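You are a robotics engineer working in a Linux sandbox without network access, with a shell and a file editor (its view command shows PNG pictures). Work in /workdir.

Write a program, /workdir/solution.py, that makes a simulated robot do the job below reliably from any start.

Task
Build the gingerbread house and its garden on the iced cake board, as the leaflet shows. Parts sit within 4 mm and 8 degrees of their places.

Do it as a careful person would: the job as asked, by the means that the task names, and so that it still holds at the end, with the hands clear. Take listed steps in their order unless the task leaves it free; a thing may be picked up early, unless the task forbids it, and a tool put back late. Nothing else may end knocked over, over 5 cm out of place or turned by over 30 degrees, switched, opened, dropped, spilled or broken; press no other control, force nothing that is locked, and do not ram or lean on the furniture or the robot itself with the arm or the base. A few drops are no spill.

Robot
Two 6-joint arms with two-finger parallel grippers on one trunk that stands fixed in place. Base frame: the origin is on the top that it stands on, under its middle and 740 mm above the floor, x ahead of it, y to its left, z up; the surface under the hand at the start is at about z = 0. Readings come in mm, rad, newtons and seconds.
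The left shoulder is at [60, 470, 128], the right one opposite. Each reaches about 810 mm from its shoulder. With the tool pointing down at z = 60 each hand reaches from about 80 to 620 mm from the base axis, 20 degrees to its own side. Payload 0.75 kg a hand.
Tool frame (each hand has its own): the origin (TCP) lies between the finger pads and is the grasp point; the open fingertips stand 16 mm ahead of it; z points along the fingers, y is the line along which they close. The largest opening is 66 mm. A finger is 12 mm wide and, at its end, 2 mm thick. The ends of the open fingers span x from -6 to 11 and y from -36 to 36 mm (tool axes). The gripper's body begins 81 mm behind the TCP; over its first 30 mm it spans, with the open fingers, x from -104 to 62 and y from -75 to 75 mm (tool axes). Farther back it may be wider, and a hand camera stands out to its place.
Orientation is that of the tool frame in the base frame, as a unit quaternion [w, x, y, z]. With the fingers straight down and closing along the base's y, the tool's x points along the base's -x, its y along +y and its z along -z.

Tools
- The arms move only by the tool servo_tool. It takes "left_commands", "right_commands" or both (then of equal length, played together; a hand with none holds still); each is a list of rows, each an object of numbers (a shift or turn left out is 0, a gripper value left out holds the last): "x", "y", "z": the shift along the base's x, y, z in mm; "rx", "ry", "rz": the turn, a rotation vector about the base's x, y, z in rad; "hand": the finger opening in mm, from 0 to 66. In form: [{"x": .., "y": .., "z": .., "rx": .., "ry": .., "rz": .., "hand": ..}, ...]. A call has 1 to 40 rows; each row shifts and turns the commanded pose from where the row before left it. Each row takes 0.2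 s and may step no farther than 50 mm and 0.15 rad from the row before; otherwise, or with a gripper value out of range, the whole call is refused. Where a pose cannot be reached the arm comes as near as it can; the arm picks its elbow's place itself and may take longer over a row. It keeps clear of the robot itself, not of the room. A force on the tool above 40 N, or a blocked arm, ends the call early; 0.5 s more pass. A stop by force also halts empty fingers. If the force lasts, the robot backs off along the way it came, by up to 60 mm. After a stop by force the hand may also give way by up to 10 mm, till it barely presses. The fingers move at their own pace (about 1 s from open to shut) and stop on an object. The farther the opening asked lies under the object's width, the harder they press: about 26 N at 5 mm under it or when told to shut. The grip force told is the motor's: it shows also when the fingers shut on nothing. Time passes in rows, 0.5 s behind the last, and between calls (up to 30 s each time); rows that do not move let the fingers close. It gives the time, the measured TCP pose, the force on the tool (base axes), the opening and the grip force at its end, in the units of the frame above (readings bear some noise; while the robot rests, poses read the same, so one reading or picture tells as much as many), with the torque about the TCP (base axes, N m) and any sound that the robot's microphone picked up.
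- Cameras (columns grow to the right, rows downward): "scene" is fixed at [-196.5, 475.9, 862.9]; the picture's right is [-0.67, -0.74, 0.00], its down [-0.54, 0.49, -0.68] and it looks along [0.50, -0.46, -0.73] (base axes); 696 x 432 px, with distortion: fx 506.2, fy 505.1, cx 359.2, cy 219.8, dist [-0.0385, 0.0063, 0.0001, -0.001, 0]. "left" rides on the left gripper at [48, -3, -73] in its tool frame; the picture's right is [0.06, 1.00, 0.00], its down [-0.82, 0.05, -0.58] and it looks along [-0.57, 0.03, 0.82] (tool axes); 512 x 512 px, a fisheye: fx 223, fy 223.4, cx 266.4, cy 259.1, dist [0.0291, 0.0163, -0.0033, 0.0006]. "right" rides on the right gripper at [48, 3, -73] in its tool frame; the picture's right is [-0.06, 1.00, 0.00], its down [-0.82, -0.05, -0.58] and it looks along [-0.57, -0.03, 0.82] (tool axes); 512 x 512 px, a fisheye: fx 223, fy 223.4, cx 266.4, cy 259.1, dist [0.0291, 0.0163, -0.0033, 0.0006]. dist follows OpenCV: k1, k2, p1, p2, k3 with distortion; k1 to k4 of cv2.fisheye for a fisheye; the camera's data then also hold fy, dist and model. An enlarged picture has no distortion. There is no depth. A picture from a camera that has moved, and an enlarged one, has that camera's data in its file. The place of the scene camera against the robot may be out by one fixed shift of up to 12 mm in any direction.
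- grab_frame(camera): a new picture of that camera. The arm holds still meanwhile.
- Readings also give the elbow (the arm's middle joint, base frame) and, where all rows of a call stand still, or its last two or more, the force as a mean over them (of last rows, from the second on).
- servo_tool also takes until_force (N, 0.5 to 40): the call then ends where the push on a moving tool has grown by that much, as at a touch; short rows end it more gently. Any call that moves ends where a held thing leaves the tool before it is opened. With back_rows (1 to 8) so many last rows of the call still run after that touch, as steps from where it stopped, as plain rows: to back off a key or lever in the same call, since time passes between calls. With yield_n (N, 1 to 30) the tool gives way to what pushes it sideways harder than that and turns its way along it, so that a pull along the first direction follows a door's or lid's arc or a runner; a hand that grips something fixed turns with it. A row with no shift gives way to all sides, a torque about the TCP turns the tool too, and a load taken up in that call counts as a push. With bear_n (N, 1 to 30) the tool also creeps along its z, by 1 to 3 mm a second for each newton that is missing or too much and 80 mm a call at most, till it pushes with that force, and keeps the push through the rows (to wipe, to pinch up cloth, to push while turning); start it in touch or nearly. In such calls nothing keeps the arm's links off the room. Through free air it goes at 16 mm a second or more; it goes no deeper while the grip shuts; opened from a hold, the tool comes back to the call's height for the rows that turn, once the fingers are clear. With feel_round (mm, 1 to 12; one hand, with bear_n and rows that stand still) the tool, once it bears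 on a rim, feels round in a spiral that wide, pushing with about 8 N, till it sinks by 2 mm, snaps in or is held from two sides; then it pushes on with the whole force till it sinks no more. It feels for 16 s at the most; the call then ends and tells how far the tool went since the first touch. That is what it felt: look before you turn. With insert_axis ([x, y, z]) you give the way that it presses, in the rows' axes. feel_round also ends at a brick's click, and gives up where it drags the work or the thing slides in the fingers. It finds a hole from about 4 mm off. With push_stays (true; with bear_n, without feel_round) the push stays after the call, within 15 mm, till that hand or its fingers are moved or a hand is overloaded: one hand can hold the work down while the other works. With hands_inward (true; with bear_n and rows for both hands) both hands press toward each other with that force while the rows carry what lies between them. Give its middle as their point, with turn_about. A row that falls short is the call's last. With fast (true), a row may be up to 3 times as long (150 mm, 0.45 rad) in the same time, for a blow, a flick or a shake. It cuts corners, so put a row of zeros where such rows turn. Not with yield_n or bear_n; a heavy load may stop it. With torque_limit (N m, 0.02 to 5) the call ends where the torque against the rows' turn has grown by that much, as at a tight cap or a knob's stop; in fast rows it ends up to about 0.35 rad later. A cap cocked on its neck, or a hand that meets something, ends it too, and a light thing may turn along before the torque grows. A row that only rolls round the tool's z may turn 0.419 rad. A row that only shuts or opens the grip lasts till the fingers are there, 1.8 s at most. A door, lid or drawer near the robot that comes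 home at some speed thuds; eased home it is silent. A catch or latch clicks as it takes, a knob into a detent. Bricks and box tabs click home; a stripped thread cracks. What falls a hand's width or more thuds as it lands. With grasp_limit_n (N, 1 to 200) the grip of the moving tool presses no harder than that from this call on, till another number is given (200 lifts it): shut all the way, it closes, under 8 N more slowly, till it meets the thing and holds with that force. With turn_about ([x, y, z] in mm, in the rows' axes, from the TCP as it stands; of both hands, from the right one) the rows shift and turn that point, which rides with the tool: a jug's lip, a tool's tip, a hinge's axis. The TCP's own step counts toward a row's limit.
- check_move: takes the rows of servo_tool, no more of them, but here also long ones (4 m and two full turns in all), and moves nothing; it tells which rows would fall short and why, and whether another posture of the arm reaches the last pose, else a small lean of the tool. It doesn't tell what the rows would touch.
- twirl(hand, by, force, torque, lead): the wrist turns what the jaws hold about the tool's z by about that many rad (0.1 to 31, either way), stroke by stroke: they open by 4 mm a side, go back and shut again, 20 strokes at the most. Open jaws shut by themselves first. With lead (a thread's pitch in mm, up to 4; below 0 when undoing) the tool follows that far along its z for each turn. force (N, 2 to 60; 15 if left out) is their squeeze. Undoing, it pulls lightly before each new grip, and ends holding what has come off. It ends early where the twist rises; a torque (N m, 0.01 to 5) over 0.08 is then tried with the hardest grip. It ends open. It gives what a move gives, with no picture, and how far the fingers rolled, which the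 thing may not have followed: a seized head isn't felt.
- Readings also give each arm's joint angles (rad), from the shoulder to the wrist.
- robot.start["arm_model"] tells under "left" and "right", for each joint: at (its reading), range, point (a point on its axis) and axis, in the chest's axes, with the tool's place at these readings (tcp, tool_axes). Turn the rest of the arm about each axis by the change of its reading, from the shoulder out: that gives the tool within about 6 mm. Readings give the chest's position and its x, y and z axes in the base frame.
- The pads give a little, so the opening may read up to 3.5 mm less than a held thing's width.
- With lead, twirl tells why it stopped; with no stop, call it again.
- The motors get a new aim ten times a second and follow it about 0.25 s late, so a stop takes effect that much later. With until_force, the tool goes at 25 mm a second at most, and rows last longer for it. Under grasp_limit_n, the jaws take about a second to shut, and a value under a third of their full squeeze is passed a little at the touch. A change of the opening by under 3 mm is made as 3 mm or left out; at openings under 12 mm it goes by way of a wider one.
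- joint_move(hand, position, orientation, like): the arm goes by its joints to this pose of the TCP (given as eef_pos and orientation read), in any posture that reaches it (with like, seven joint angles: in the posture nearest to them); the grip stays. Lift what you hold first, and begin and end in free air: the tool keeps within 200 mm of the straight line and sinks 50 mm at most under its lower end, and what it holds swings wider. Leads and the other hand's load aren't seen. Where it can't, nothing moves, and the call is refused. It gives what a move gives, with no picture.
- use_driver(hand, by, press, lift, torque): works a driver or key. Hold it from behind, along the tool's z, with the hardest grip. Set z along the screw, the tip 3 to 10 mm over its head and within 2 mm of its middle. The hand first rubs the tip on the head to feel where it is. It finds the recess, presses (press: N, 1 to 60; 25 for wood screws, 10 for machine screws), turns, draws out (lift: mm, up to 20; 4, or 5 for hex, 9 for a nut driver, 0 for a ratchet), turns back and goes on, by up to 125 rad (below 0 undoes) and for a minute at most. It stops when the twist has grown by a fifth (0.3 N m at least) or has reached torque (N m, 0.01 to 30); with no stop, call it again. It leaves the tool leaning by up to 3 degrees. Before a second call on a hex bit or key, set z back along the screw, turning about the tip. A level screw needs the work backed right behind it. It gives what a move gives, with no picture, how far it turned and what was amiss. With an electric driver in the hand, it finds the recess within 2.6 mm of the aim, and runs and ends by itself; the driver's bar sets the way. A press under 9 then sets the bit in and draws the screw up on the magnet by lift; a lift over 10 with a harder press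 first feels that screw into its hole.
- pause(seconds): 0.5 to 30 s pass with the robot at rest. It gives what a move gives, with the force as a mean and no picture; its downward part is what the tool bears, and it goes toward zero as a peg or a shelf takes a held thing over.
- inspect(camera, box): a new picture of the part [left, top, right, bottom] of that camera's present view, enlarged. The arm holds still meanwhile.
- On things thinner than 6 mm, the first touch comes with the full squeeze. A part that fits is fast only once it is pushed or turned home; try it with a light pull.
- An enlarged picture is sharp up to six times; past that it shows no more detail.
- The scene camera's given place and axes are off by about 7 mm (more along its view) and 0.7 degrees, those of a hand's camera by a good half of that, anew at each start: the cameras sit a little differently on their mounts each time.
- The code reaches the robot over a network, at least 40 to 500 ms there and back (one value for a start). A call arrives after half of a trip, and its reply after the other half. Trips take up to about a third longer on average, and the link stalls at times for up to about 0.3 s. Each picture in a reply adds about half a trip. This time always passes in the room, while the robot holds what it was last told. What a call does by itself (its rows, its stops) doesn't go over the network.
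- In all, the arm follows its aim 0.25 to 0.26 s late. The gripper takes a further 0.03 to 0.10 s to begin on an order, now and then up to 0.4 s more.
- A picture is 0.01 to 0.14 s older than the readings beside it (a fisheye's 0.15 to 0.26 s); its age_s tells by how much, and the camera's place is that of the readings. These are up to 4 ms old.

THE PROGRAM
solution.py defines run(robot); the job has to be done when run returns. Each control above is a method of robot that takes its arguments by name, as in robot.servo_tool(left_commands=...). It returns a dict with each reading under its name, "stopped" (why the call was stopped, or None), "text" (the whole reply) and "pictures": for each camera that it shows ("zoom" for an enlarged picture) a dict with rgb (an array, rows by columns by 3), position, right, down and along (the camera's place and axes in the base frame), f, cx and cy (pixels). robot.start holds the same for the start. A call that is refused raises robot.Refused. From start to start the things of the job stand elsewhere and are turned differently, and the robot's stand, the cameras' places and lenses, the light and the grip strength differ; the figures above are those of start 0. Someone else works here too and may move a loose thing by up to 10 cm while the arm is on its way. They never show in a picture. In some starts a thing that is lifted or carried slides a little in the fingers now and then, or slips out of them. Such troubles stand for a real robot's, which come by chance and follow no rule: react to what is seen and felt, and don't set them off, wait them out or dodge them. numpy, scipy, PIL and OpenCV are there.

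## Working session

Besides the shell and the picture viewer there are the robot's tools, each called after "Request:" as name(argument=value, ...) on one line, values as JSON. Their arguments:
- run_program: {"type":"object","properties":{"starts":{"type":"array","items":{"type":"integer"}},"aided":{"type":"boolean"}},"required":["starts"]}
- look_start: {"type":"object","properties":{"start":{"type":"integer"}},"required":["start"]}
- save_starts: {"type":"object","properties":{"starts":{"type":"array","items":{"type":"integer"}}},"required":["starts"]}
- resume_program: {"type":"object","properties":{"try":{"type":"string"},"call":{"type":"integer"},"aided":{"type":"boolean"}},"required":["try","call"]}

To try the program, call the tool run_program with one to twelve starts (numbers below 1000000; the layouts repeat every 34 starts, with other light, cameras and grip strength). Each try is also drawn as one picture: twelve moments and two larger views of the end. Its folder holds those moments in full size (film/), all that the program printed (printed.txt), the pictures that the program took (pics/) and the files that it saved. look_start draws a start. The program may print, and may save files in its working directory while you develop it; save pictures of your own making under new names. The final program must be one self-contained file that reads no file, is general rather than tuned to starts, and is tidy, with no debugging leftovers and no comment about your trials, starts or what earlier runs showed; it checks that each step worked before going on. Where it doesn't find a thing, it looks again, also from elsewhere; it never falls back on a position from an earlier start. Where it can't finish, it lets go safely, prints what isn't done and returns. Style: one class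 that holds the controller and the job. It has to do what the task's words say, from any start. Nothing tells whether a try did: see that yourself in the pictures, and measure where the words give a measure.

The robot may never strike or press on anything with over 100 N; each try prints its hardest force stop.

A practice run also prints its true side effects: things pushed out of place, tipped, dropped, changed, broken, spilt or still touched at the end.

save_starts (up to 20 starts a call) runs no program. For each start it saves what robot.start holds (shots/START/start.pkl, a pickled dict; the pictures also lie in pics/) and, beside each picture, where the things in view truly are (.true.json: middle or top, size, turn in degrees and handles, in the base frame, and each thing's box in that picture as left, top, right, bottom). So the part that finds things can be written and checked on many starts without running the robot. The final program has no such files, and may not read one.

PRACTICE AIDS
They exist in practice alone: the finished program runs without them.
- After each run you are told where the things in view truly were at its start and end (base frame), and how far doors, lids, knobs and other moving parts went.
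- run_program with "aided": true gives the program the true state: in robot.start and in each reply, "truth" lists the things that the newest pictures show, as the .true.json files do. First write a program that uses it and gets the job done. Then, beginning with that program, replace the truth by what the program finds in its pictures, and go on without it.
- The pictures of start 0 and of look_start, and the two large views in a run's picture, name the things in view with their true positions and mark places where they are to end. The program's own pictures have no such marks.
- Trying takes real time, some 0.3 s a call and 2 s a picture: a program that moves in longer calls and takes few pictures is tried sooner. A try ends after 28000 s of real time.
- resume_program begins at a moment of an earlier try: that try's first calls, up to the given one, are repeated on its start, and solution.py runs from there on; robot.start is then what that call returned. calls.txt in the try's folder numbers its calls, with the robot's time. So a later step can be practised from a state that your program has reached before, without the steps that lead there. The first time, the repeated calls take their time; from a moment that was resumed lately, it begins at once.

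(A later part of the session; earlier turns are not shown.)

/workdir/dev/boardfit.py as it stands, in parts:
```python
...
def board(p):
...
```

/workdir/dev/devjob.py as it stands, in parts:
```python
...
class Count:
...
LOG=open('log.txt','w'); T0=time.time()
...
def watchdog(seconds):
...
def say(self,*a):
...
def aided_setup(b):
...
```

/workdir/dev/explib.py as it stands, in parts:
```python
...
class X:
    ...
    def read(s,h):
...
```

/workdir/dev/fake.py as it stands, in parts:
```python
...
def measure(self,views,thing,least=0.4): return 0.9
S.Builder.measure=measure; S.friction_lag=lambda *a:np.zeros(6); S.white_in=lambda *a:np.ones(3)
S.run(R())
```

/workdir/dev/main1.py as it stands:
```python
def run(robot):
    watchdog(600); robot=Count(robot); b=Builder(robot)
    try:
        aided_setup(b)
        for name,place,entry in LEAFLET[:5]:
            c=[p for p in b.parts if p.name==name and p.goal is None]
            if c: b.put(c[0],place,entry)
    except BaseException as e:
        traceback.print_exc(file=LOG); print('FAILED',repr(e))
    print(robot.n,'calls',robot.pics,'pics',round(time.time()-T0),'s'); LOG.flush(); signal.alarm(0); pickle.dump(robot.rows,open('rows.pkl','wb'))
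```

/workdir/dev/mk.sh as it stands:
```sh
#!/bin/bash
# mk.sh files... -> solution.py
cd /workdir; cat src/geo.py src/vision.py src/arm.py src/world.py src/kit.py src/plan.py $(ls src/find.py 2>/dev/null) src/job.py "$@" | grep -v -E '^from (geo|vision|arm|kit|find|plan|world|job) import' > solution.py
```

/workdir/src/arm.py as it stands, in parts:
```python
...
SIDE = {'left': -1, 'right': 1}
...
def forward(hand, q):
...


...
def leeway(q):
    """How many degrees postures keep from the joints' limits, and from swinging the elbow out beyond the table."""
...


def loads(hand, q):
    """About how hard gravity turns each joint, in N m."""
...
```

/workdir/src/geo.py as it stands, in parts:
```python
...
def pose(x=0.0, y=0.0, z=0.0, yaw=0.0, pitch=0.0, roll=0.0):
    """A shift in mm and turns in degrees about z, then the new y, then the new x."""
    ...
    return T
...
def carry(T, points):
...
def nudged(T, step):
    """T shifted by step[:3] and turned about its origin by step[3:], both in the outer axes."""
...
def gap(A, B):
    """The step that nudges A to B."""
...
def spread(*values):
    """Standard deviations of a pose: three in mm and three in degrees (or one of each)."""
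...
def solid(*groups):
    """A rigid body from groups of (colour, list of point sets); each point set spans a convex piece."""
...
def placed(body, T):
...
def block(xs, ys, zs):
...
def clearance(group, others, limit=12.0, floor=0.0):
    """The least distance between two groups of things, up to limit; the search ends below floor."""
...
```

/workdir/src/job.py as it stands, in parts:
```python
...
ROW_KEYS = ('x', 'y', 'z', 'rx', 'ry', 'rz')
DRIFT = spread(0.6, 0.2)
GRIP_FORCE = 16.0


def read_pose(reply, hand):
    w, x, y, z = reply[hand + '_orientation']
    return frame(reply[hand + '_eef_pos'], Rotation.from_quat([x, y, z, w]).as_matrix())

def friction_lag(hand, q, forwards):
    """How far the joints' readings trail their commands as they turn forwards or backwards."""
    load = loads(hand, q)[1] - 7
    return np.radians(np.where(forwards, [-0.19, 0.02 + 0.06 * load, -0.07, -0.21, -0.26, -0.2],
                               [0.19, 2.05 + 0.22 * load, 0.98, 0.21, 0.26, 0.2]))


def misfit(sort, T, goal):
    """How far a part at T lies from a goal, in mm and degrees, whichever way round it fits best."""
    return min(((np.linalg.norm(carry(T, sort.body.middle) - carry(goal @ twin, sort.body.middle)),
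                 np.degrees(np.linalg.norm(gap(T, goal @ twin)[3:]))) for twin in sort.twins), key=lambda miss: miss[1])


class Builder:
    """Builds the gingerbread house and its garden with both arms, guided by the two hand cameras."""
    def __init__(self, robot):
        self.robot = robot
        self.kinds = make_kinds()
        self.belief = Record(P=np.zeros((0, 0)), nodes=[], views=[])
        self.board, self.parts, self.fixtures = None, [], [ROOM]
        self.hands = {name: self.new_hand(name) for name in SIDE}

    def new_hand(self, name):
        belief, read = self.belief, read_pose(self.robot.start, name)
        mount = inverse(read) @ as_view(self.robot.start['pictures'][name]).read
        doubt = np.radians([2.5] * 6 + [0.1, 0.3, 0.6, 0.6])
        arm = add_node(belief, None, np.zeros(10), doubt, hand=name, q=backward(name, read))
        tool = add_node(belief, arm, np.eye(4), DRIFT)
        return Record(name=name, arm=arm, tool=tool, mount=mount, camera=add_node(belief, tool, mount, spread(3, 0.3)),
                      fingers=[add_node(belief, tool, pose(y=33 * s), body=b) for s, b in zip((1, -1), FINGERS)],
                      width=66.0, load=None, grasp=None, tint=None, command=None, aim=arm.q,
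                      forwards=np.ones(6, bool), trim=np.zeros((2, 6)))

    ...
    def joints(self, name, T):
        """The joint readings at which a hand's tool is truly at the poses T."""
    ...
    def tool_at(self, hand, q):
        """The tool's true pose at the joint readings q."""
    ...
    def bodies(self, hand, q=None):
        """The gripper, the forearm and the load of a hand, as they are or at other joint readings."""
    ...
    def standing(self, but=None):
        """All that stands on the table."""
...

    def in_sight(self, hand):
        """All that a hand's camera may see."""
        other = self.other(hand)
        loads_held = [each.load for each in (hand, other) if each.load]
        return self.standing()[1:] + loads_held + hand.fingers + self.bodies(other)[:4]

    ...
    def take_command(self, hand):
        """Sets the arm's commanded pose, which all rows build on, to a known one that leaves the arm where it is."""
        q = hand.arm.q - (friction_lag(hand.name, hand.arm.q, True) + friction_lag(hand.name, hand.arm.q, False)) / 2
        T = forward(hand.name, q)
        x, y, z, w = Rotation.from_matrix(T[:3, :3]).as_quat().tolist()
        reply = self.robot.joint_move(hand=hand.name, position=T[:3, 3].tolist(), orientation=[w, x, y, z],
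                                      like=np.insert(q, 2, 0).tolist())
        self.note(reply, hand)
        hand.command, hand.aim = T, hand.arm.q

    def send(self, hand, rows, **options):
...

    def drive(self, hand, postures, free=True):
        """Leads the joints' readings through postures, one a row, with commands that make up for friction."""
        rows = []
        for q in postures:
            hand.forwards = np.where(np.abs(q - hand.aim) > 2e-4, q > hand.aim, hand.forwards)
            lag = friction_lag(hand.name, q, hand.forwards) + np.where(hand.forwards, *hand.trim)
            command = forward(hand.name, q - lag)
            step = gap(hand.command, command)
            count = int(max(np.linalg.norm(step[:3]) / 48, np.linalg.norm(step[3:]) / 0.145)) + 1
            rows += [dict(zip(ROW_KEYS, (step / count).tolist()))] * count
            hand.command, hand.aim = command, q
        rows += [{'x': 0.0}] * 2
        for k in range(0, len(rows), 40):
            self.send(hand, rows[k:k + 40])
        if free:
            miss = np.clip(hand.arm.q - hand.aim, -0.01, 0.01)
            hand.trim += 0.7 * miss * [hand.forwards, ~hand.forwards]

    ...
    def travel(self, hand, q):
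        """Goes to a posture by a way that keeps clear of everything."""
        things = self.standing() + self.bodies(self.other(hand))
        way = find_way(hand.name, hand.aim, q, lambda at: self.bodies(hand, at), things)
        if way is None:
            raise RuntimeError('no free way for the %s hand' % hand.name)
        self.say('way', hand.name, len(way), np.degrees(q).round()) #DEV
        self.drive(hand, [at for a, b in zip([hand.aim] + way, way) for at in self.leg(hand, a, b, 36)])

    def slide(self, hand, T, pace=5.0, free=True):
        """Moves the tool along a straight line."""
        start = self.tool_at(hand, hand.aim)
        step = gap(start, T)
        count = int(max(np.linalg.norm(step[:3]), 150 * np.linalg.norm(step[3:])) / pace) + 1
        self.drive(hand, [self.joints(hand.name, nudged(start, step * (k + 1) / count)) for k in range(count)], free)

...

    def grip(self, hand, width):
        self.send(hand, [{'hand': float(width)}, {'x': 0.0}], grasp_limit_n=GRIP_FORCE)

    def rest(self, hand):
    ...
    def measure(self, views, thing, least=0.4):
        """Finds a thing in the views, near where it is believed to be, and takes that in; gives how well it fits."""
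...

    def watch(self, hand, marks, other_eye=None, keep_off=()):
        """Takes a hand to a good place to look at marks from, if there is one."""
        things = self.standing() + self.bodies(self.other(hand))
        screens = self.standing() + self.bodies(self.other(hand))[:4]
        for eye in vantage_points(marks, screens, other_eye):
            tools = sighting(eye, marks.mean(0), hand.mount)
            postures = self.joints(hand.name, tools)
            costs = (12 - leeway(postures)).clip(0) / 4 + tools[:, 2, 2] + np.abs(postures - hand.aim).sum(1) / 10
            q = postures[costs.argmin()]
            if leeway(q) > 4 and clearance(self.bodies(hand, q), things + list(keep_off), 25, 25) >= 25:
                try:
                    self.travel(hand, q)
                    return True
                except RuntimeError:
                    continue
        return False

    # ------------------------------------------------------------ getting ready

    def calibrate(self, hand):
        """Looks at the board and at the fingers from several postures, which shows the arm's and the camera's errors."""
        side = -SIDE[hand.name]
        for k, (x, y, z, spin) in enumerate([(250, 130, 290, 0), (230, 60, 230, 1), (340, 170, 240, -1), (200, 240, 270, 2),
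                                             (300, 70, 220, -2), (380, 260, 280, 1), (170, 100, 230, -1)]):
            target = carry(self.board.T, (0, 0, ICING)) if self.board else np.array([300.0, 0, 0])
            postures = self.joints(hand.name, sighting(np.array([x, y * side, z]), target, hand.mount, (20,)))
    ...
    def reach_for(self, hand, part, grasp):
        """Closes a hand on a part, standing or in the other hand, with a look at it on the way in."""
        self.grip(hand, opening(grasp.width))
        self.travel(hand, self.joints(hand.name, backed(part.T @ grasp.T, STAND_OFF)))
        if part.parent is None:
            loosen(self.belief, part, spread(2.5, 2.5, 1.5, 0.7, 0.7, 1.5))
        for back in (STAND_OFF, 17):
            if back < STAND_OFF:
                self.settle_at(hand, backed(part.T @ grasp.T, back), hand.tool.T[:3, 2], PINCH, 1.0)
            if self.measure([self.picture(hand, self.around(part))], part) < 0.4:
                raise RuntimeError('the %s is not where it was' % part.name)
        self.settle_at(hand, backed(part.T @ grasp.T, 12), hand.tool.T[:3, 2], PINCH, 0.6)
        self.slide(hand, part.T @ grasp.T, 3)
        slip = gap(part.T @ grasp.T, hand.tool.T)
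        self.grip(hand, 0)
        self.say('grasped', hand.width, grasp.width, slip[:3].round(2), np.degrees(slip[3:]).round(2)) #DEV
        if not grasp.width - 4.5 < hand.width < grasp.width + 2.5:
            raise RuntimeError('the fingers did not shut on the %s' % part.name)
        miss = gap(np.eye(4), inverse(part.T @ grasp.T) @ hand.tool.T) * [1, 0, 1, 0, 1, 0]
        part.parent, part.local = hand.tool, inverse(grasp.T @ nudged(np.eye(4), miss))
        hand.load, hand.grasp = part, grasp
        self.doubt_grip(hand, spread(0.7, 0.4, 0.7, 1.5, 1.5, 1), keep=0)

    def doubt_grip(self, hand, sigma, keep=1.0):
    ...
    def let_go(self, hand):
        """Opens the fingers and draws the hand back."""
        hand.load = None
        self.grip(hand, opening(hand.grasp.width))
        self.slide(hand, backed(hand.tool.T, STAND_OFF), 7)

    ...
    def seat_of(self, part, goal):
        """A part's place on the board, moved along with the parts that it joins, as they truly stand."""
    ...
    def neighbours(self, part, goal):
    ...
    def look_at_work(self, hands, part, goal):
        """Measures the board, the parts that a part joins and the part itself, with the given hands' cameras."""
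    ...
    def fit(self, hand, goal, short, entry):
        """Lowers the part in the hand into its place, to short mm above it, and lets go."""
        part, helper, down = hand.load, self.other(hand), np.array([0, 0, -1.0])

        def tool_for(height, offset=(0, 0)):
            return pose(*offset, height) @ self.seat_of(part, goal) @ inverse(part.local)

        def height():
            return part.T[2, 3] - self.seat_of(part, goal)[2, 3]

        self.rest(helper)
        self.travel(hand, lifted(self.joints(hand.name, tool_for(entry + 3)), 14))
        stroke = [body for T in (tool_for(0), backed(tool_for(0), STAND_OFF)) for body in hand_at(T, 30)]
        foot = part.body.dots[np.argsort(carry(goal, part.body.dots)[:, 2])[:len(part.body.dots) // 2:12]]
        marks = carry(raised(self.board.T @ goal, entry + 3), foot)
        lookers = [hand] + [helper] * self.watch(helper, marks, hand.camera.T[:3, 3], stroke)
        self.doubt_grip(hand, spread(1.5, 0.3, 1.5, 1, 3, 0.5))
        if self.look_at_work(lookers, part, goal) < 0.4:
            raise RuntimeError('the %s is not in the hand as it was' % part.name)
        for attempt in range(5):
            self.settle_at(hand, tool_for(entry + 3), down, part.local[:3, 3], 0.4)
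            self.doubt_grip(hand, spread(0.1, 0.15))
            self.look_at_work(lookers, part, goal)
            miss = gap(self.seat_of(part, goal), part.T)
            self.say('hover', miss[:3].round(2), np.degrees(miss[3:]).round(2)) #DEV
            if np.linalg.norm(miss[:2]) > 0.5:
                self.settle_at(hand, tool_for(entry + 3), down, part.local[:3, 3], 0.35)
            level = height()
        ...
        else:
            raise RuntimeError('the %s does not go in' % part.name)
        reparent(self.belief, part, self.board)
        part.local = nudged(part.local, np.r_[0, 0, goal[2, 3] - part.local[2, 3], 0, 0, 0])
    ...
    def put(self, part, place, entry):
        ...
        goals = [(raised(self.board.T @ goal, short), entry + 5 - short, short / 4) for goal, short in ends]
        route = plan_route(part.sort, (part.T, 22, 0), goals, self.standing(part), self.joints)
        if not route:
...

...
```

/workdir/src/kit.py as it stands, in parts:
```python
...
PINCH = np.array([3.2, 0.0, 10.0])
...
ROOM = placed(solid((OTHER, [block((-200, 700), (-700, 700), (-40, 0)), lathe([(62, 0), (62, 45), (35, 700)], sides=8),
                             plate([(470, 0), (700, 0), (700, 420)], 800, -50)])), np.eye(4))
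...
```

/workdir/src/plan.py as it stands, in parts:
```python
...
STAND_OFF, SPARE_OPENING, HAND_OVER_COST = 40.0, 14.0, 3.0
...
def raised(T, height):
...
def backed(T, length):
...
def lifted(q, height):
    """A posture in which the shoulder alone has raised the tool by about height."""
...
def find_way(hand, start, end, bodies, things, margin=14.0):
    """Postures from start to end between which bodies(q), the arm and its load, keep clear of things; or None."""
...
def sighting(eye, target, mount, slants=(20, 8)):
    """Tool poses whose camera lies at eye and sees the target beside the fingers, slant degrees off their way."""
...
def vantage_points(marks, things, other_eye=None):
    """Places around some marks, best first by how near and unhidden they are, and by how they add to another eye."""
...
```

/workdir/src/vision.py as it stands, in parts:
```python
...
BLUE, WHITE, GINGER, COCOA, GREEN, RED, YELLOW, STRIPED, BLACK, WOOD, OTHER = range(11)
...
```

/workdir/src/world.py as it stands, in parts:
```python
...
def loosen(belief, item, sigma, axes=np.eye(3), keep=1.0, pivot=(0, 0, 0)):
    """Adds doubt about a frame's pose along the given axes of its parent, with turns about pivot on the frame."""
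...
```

View /workdir/tmp/p.png

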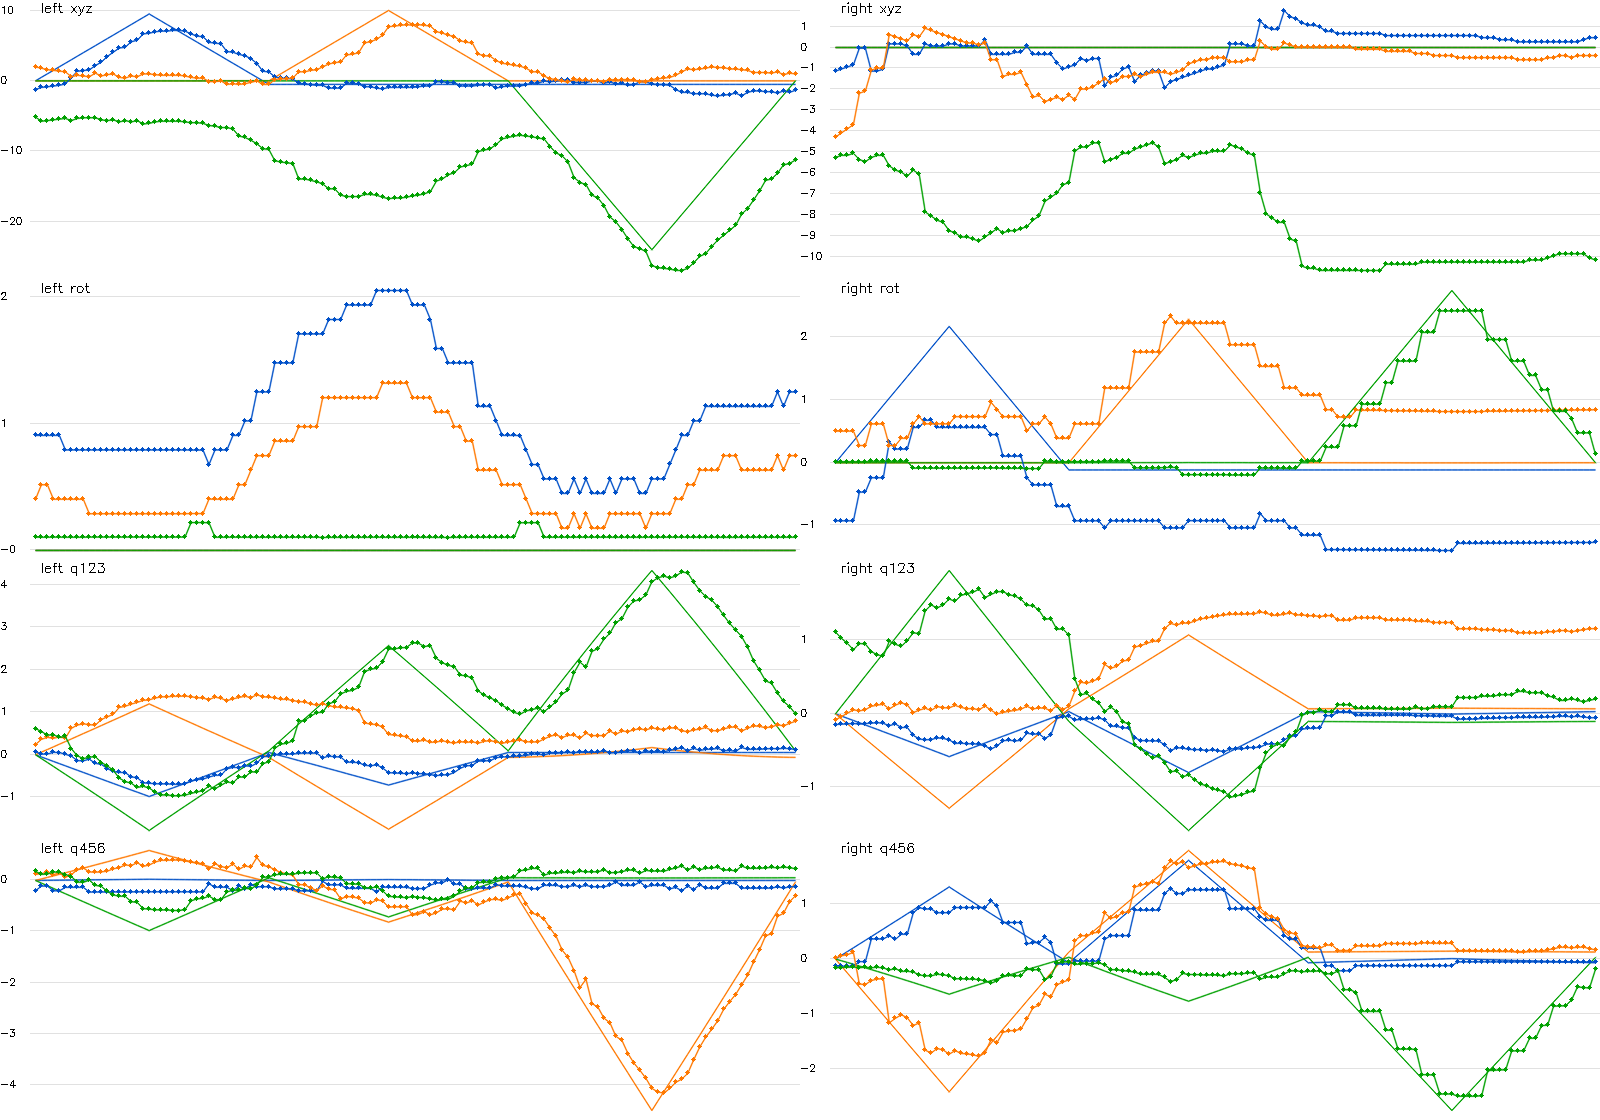

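```bash
cd /workdir
python3 - <<'E'
import re
s=open('src/job.py').read()
def sub(a,b,new):
    global s
    i=s.index(a); j=s.index(b,i); s=s[:i]+new+s[j:]
sub('def friction_lag','def misfit','''def friction_lag(hand, q, sliding):
    """About how far the joints' readings trail their commands; sliding runs from -1, backwards, to 1, forwards."""
    load = np.radians([0, loads(hand, q)[1] - 7, 0, 0, 0, 0])
    return SAG + 0.14 * load - 0.75 * sliding * (FRICTION + 0.08 * load)


''')
s=s.replace("GRIP_FORCE = 16.0\n","GRIP_FORCE = 16.0\nSAG, FRICTION = np.radians([[0, 1.03, 0.45, 0, 0, 0], [0.19, 1.02, 0.52, 0.21, 0.26, 0.2]])\nDOWNWARD = np.array([0, 0, -1.0])\nUNSEEN = placed(solid((OTHER, [block((60, 500), (-500, 500), (0, 140))])), np.eye(4))\n")
s=s.replace("forwards=np.ones(6, bool), trim=np.zeros((2, 6)))","sliding=np.zeros(6))")
s=s.replace("q = hand.arm.q - (friction_lag(hand.name, hand.arm.q, True) + friction_lag(hand.name, hand.arm.q, False)) / 2","q = hand.arm.q - friction_lag(hand.name, hand.arm.q, 0)")
s=s.replace("hand.command, hand.aim = T, hand.arm.q","hand.command, hand.aim, hand.sliding = T, hand.arm.q, np.zeros(6)")
sub('    def drive','    def leg','''    def drive(self, hand, postures):
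        """Leads the joints' readings through postures, one a row, with commands that make up for most of the friction."""
        rows = []
        for q in postures:
            hand.sliding = np.clip(hand.sliding + (q - hand.aim) / (0.15 * FRICTION), -1, 1)
            command = forward(hand.name, q - friction_lag(hand.name, q, hand.sliding))
            step = gap(hand.command, command)
            count = int(max(np.linalg.norm(step[:3]) / 48, np.linalg.norm(step[3:]) / 0.145)) + 1
            rows += [dict(zip(ROW_KEYS, (step / count).tolist()))] * count
            hand.command, hand.aim = command, q
        rows.append({'x': 0.0})
        for k in range(0, len(rows), 40):
            self.send(hand, rows[k:k + 40])

''')
sub('    def slide','    def grip','''    def slide(self, hand, T, pace):
        """Moves the tool along a straight line."""
        start = self.tool_at(hand, hand.aim)
        step = gap(start, T)
        count = int(max(np.linalg.norm(step[:3]), 150 * np.linalg.norm(step[3:])) / pace) + 1
        self.drive(hand, [self.joints(hand.name, nudged(start, step * (k + 1) / count)) for k in range(count)])

    def steer(self, hand, T, point, way):
        """A short move along way that also makes up for how far a point on the tool lies aside of its place at T."""
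        tilt = gap(hand.tool.T, T)[3:]
        tilt *= 0.7 * max(0.0, 1 - 0.005 / max(np.linalg.norm(tilt), 1e-9))
        miss = carry(T, point) - carry(hand.tool.T, point)
        start = self.tool_at(hand, hand.aim) @ pose(*point)
        step = np.r_[0.8 * miss + 0.2 * way * (miss @ way), tilt]
        self.slide(hand, nudged(start, step) @ pose(*-point), 3)

    def approach(self, hand, T, point, way, tolerance):
        """Comes to T along way in ever shorter steps, till a point on the tool lies within tolerance sideways."""
        for _ in range(16):
            miss = carry(T, point) - carry(hand.tool.T, point)
            ahead = miss @ way
            aside = np.linalg.norm(miss - ahead * way)
            self.say('  app %.2f' % ahead, (miss - ahead * way).round(2), np.degrees(gap(hand.tool.T, T)[3:]).round(2)) #DEV
            if -2 < ahead < 1.5 and aside < tolerance:
                return True
            left = 0.45 * ahead - 0.5 if ahead > -0.7 else 7
            self.steer(hand, pose(*-left * way) @ T, point, way)
        return False

    def relax(self, hand):
        """Takes back whatever the arm presses with, so that it stays where it is by friction alone."""
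        hand.aim, hand.sliding = hand.arm.q, np.zeros(6)
        self.drive(hand, [hand.aim])

''')
sub('    def watch','    # ------------------------------------------------------------ getting ready','''    def point_camera(self, hand, eye, target, slants=(20, 8), keep_off=()):
        """Takes a hand's camera to eye, facing a target, if it gets there freely."""
        tools = sighting(eye, target, hand.mount, slants)
        postures = self.joints(hand.name, tools)
        q = postures[np.argmin((12 - leeway(postures)).clip(0) / 4 + tools[:, 2, 2] + np.abs(postures - hand.aim).sum(1) / 10)]
        things = self.standing() + self.bodies(self.other(hand)) + list(keep_off)
        if leeway(q) < 4 or clearance(self.bodies(hand, q), things, 25, 25) < 25:
            return False
        try:
            self.travel(hand, q)
        except LookupError:
            return False
        return True

    def watch(self, hand, marks, other_eye=None, keep_off=()):
        """Takes a hand to a good place to look at marks from, if there is one."""
        screens = self.standing() + self.bodies(self.other(hand))[:4]
        return any(self.point_camera(hand, eye, marks.mean(0), keep_off=keep_off)
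                   for eye in vantage_points(marks, screens, other_eye))

    def survey(self, hand, target):
        """Pictures of the table around a target, from above and from all sides that the hand gets to."""
        views = []
        for around, up in [(0, 90)] + [(angle, 58) for angle in range(0, 360, 60)]:
            if any(self.point_camera(hand, target + pose(yaw=around, pitch=-up - more)[:3, 0] * reach, target, (0,), [UNSEEN])
                   for more, reach in ((0, 340), (0, 300), (10, 320))):
                views.append(self.picture(hand))
        return views

''')
s=s.replace("raise RuntimeError('no free way","raise LookupError('no free way")
sub('        for back in (STAND_OFF, 17):','        slip = gap','''        for back in (17, 0):
            if self.measure([self.picture(hand, self.around(part))], part) < 0.4:
                raise RuntimeError('the %s is not where it was' % part.name)
            self.approach(hand, backed(part.T @ grasp.T, back), PINCH, hand.tool.T[:3, 2], 1.5 if back else 0.7)
''')
s=s.replace('''        hand.load = None
        self.grip(hand, opening''','''        self.relax(hand)
        hand.load = None
        self.grip(hand, opening''')
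sub('        part, helper, down = hand.load','        def tool_for','        part, helper = hand.load, self.other(hand)\n\n')
s=s.replace("lifted(self.joints(hand.name, tool_for(entry + 3)), 14))","self.joints(hand.name, tool_for(entry + 18)))")
sub('        for attempt in range(5):','        else:\n            raise RuntimeError(\'the %s does not go in','''        level = entry + 2
        for attempt, offset in enumerate(PECKS):
            point = part.local[:3, 3]
            self.approach(hand, tool_for(level + 7), point, DOWNWARD, 1.5)
            self.doubt_grip(hand, spread(0.1, 0.15))
            self.look_at_work(lookers, part, goal)
            self.approach(hand, tool_for(level, offset), point, DOWNWARD, 0.45)
            lost = 0.0
            for _ in range(40):
                before = height()
                if lost > 5 or before < (short + 1 if short else -1.5):
                    break
                self.steer(hand, tool_for(before - 3, offset), point, DOWNWARD)
                lost = max(0.0, lost + 2 - 1.5 * (before - height()))
                miss = gap(self.seat_of(part, goal), part.T) #DEV
                self.say('  down lost %.1f' % lost, miss[:3].round(2), np.degrees(miss[3:]).round(2), self.robot.last[hand.name + '_ft_force']) #DEV
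            if height() < short + 2:
                break
            level = min(height(), entry) + 2
            self.look_at_work(lookers, part, goal) #DEV
            self.relax(hand)
            self.slide(hand, raised(hand.tool.T, 12), 3)
            self.doubt_grip(hand, spread(0.7, 0.3, 0.7, 1, 2, 0.5))
            for other in self.neighbours(part, goal):
                loosen(self.belief, other, spread(0.5, 0.5))
''')
s=s.replace("if lost > 5 or","if lost > 3 or")
s=s.replace("DOWNWARD = np","PECKS = [(0, 0), (0, 0), (0.7, 0.7), (-0.7, -0.7), (0.7, -0.7), (-0.7, 0.7), (0, 0)]\nDOWNWARD = np")
open('src/job.py','w').write(s)
E
cat > dev/main2.py <<'E'
def run(robot):
    watchdog(900); robot=Count(robot); b=Builder(robot); out={}
    def keep(v): return dict(raw=v.raw,read=v.read,T=v.T.copy(),model=v.model,f=v.f,fy=v.fy,cx=v.cx,cy=v.cy,dist=v.dist,tint=v.hand.tint,n=robot.n)
    pic=Builder.picture; allv=[]
    def picture(self,hand,points=None):
        v=pic(self,hand,points); allv.append(dict(keep(v),hand=hand.name,tool=hand.tool.T.copy(),truth=robot.truth)); return v
    Builder.picture=picture
    try:
        aided_setup(b); out['first']=allv[:]; out['truth']=robot.start['truth']; out['board']=b.board.T
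        out['parts']=[(p.name,p.T) for p in b.parts]
        for h in b.hands.values():
            del allv[:]; b.survey(h,np.array([290,-SIDE[h.name]*290,30.])); out[h.name]=allv[:]; b.rest(h); b.say('views',len(allv))
    except BaseException as e:
        traceback.print_exc(file=LOG); print('FAILED',repr(e))
    print(robot.n,'calls',robot.pics,'pics',round(time.time()-T0),'s'); LOG.flush(); signal.alarm(0); pickle.dump(out,open('survey.pkl','wb')); pickle.dump(robot.rows,open('rows.pkl','wb'))
E
sed -i 's/S.friction_lag=lambda \*a:np.zeros(6); //' dev/fake.py
dev/mk.sh dev/devjob.py dev/main2.py; timeout 200 python3 dev/fake.py 2 100; tail -20 tmp/fake/log.txt
```

```text
72 calls 26 pics 3 s
[35 1s] way right 1 [ 47.  11.  86.  20.  75. -70.]
[37 1s] way right 1 [ 33. -18. 126.  52.  63.  18.]
[39 1s] way right 1 [  62.    6.  104.    8.   39. -142.]
[45 1s] way right 1 [ 13.  10. 106.  66.  89.  62.]
[48 1s] way right 2 [ 90.  -2. 123. -67.  43. -61.]
[51 2s] way right 1 [ 17. -14.  98.  -0.  96.  17.]
[52 2s] left [0. 0. 0. 0. 0. 0. 0. 0. 0. 0.] [0. 0. 0. 0. 0. 0.]
[52 2s] right [0. 0. 0. 0. 0. 0. 0. 0. 0. 0.] [0. 0. 0. 0. 0. 0.]
[52 2s] way left 1 [ 36.  -3.  80.   0. 103.   6.]
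[54 2s] way left 1 [ -5.   8.  83.  27. 107.  -1.]
[56 2s] way left 1 [-15. -39. 122.  31.  88. -13.]
[58 2s] way left 1 [ 74.  15.  80. -24. 106. -19.]
[61 2s] way left 1 [ 17. -14.  98.  -0.  96.  17.]
[62 2s] views 4
[62 2s] way right 1 [ 36.  -3.  80.   0. 103.   6.]
[64 2s] way right 1 [ 71.  16.  78. -25. 107.   8.]
[66 2s] way right 1 [-15. -39. 121.  31.  88. -13.]
[69 2s] way right 1 [ -5.   8.  83.  27. 107.  -1.]
[71 2s] way right 1 [ 17. -14.  98.  -0.  96.  17.]
[72 2s] views 4
```

```bash
cd /workdir; python3 - <<'E'
s=open('src/job.py').read()
def rep(a,b,n=1):
    global s
    assert s.count(a)>=1,a
    s=s.replace(a,b)
rep("(-500, 500), (0, 140))","(-500, 500), (0, 122))")
rep("self.board, self.parts, self.fixtures = None, [], [ROOM]","self.board, self.parts, self.fixtures, self.hazards = None, [], [], [ROOM, UNSEEN]")
rep("self.standing()[1:] + loads_held","self.standing() + loads_held")
rep('''    def in_sight(self, hand):''','''    def obstacles(self, hand):
        return self.hazards + self.standing() + self.bodies(self.other(hand))

    def in_sight(self, hand):''')
rep('''        things = self.standing() + self.bodies(self.other(hand))
        way = find_way(hand.name, hand.aim, q, lambda at: self.bodies(hand, at), things)''','''        way = find_way(hand.name, hand.aim, q, lambda at: self.bodies(hand, at), self.obstacles(hand))''')
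rep('''        things = self.standing() + self.bodies(self.other(hand)) + list(keep_off)
        if leeway(q) < 4 or clearance(self.bodies(hand, q), things, 25, 25) < 25:''','''        if leeway(q) < 4 or clearance(self.bodies(hand, q), self.obstacles(hand) + list(keep_off), 25, 25) < 25:''')
rep('''target, (0,), [UNSEEN])
                   for more, reach in ((0, 340), (0, 300), (10, 320))):''','''target, (0, 10))
                   for more, reach in ((0, 340), (0, 290), (10, 320), (15, 270))):''')
rep("goals, self.standing(part), self.joints)","goals, self.hazards + self.standing(part), self.joints)")
open('src/job.py','w').write(s)
s=open('dev/main1.py').read()
rep("aided_setup(b)\n","aided_setup(b); b.hazards=[ROOM]\n")
open('dev/main1.py','w').write(s)
E
dev/mk.sh dev/devjob.py dev/main2.py; timeout 200 python3 dev/fake.py 2 100; tail -18 tmp/fake/log.txt
```

```text
81 calls 30 pics 8 s
[52 5s] left [0. 0. 0. 0. 0. 0. 0. 0. 0. 0.] [0. 0. 0. 0. 0. 0.]
[52 5s] right [0. 0. 0. 0. 0. 0. 0. 0. 0. 0.] [0. 0. 0. 0. 0. 0.]
[52 5s] way left 1 [ 42.   1.  78.  -3. 111. -19.]
[54 5s] way left 1 [  25.   14.   75.   10.  111. -153.]
[56 5s] way left 1 [  -0.  -12.   99.   23.  100. -146.]
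[58 5s] way left 1 [ -2. -37. 118.  23.  91. -31.]
[60 5s] way left 2 [ 68.   1.  84. -18. 108. 124.]
[62 6s] way left 1 [  51.   17.   72.   -9.  113. -163.]
[65 6s] way left 1 [ 17. -14.  98.  -0.  96.  17.]
[67 6s] views 6
[67 6s] way right 1 [ 42.   1.  78.  -3. 111. -19.]
[69 6s] way right 1 [  25.   14.   75.   10.  111. -153.]
[71 6s] way right 1 [  51.   17.   72.   -9.  113. -163.]
[73 6s] way right 1 [  82.    0.   92.  -28.  106. -134.]
[75 7s] way right 2 [ -2. -37. 118.  23.  91. -31.]
[78 7s] way right 1 [ -2.   7.  82.  28. 107. -27.]
[80 7s] way right 1 [ 17. -14.  98.  -0.  96.  17.]
[81 7s] views 6
```

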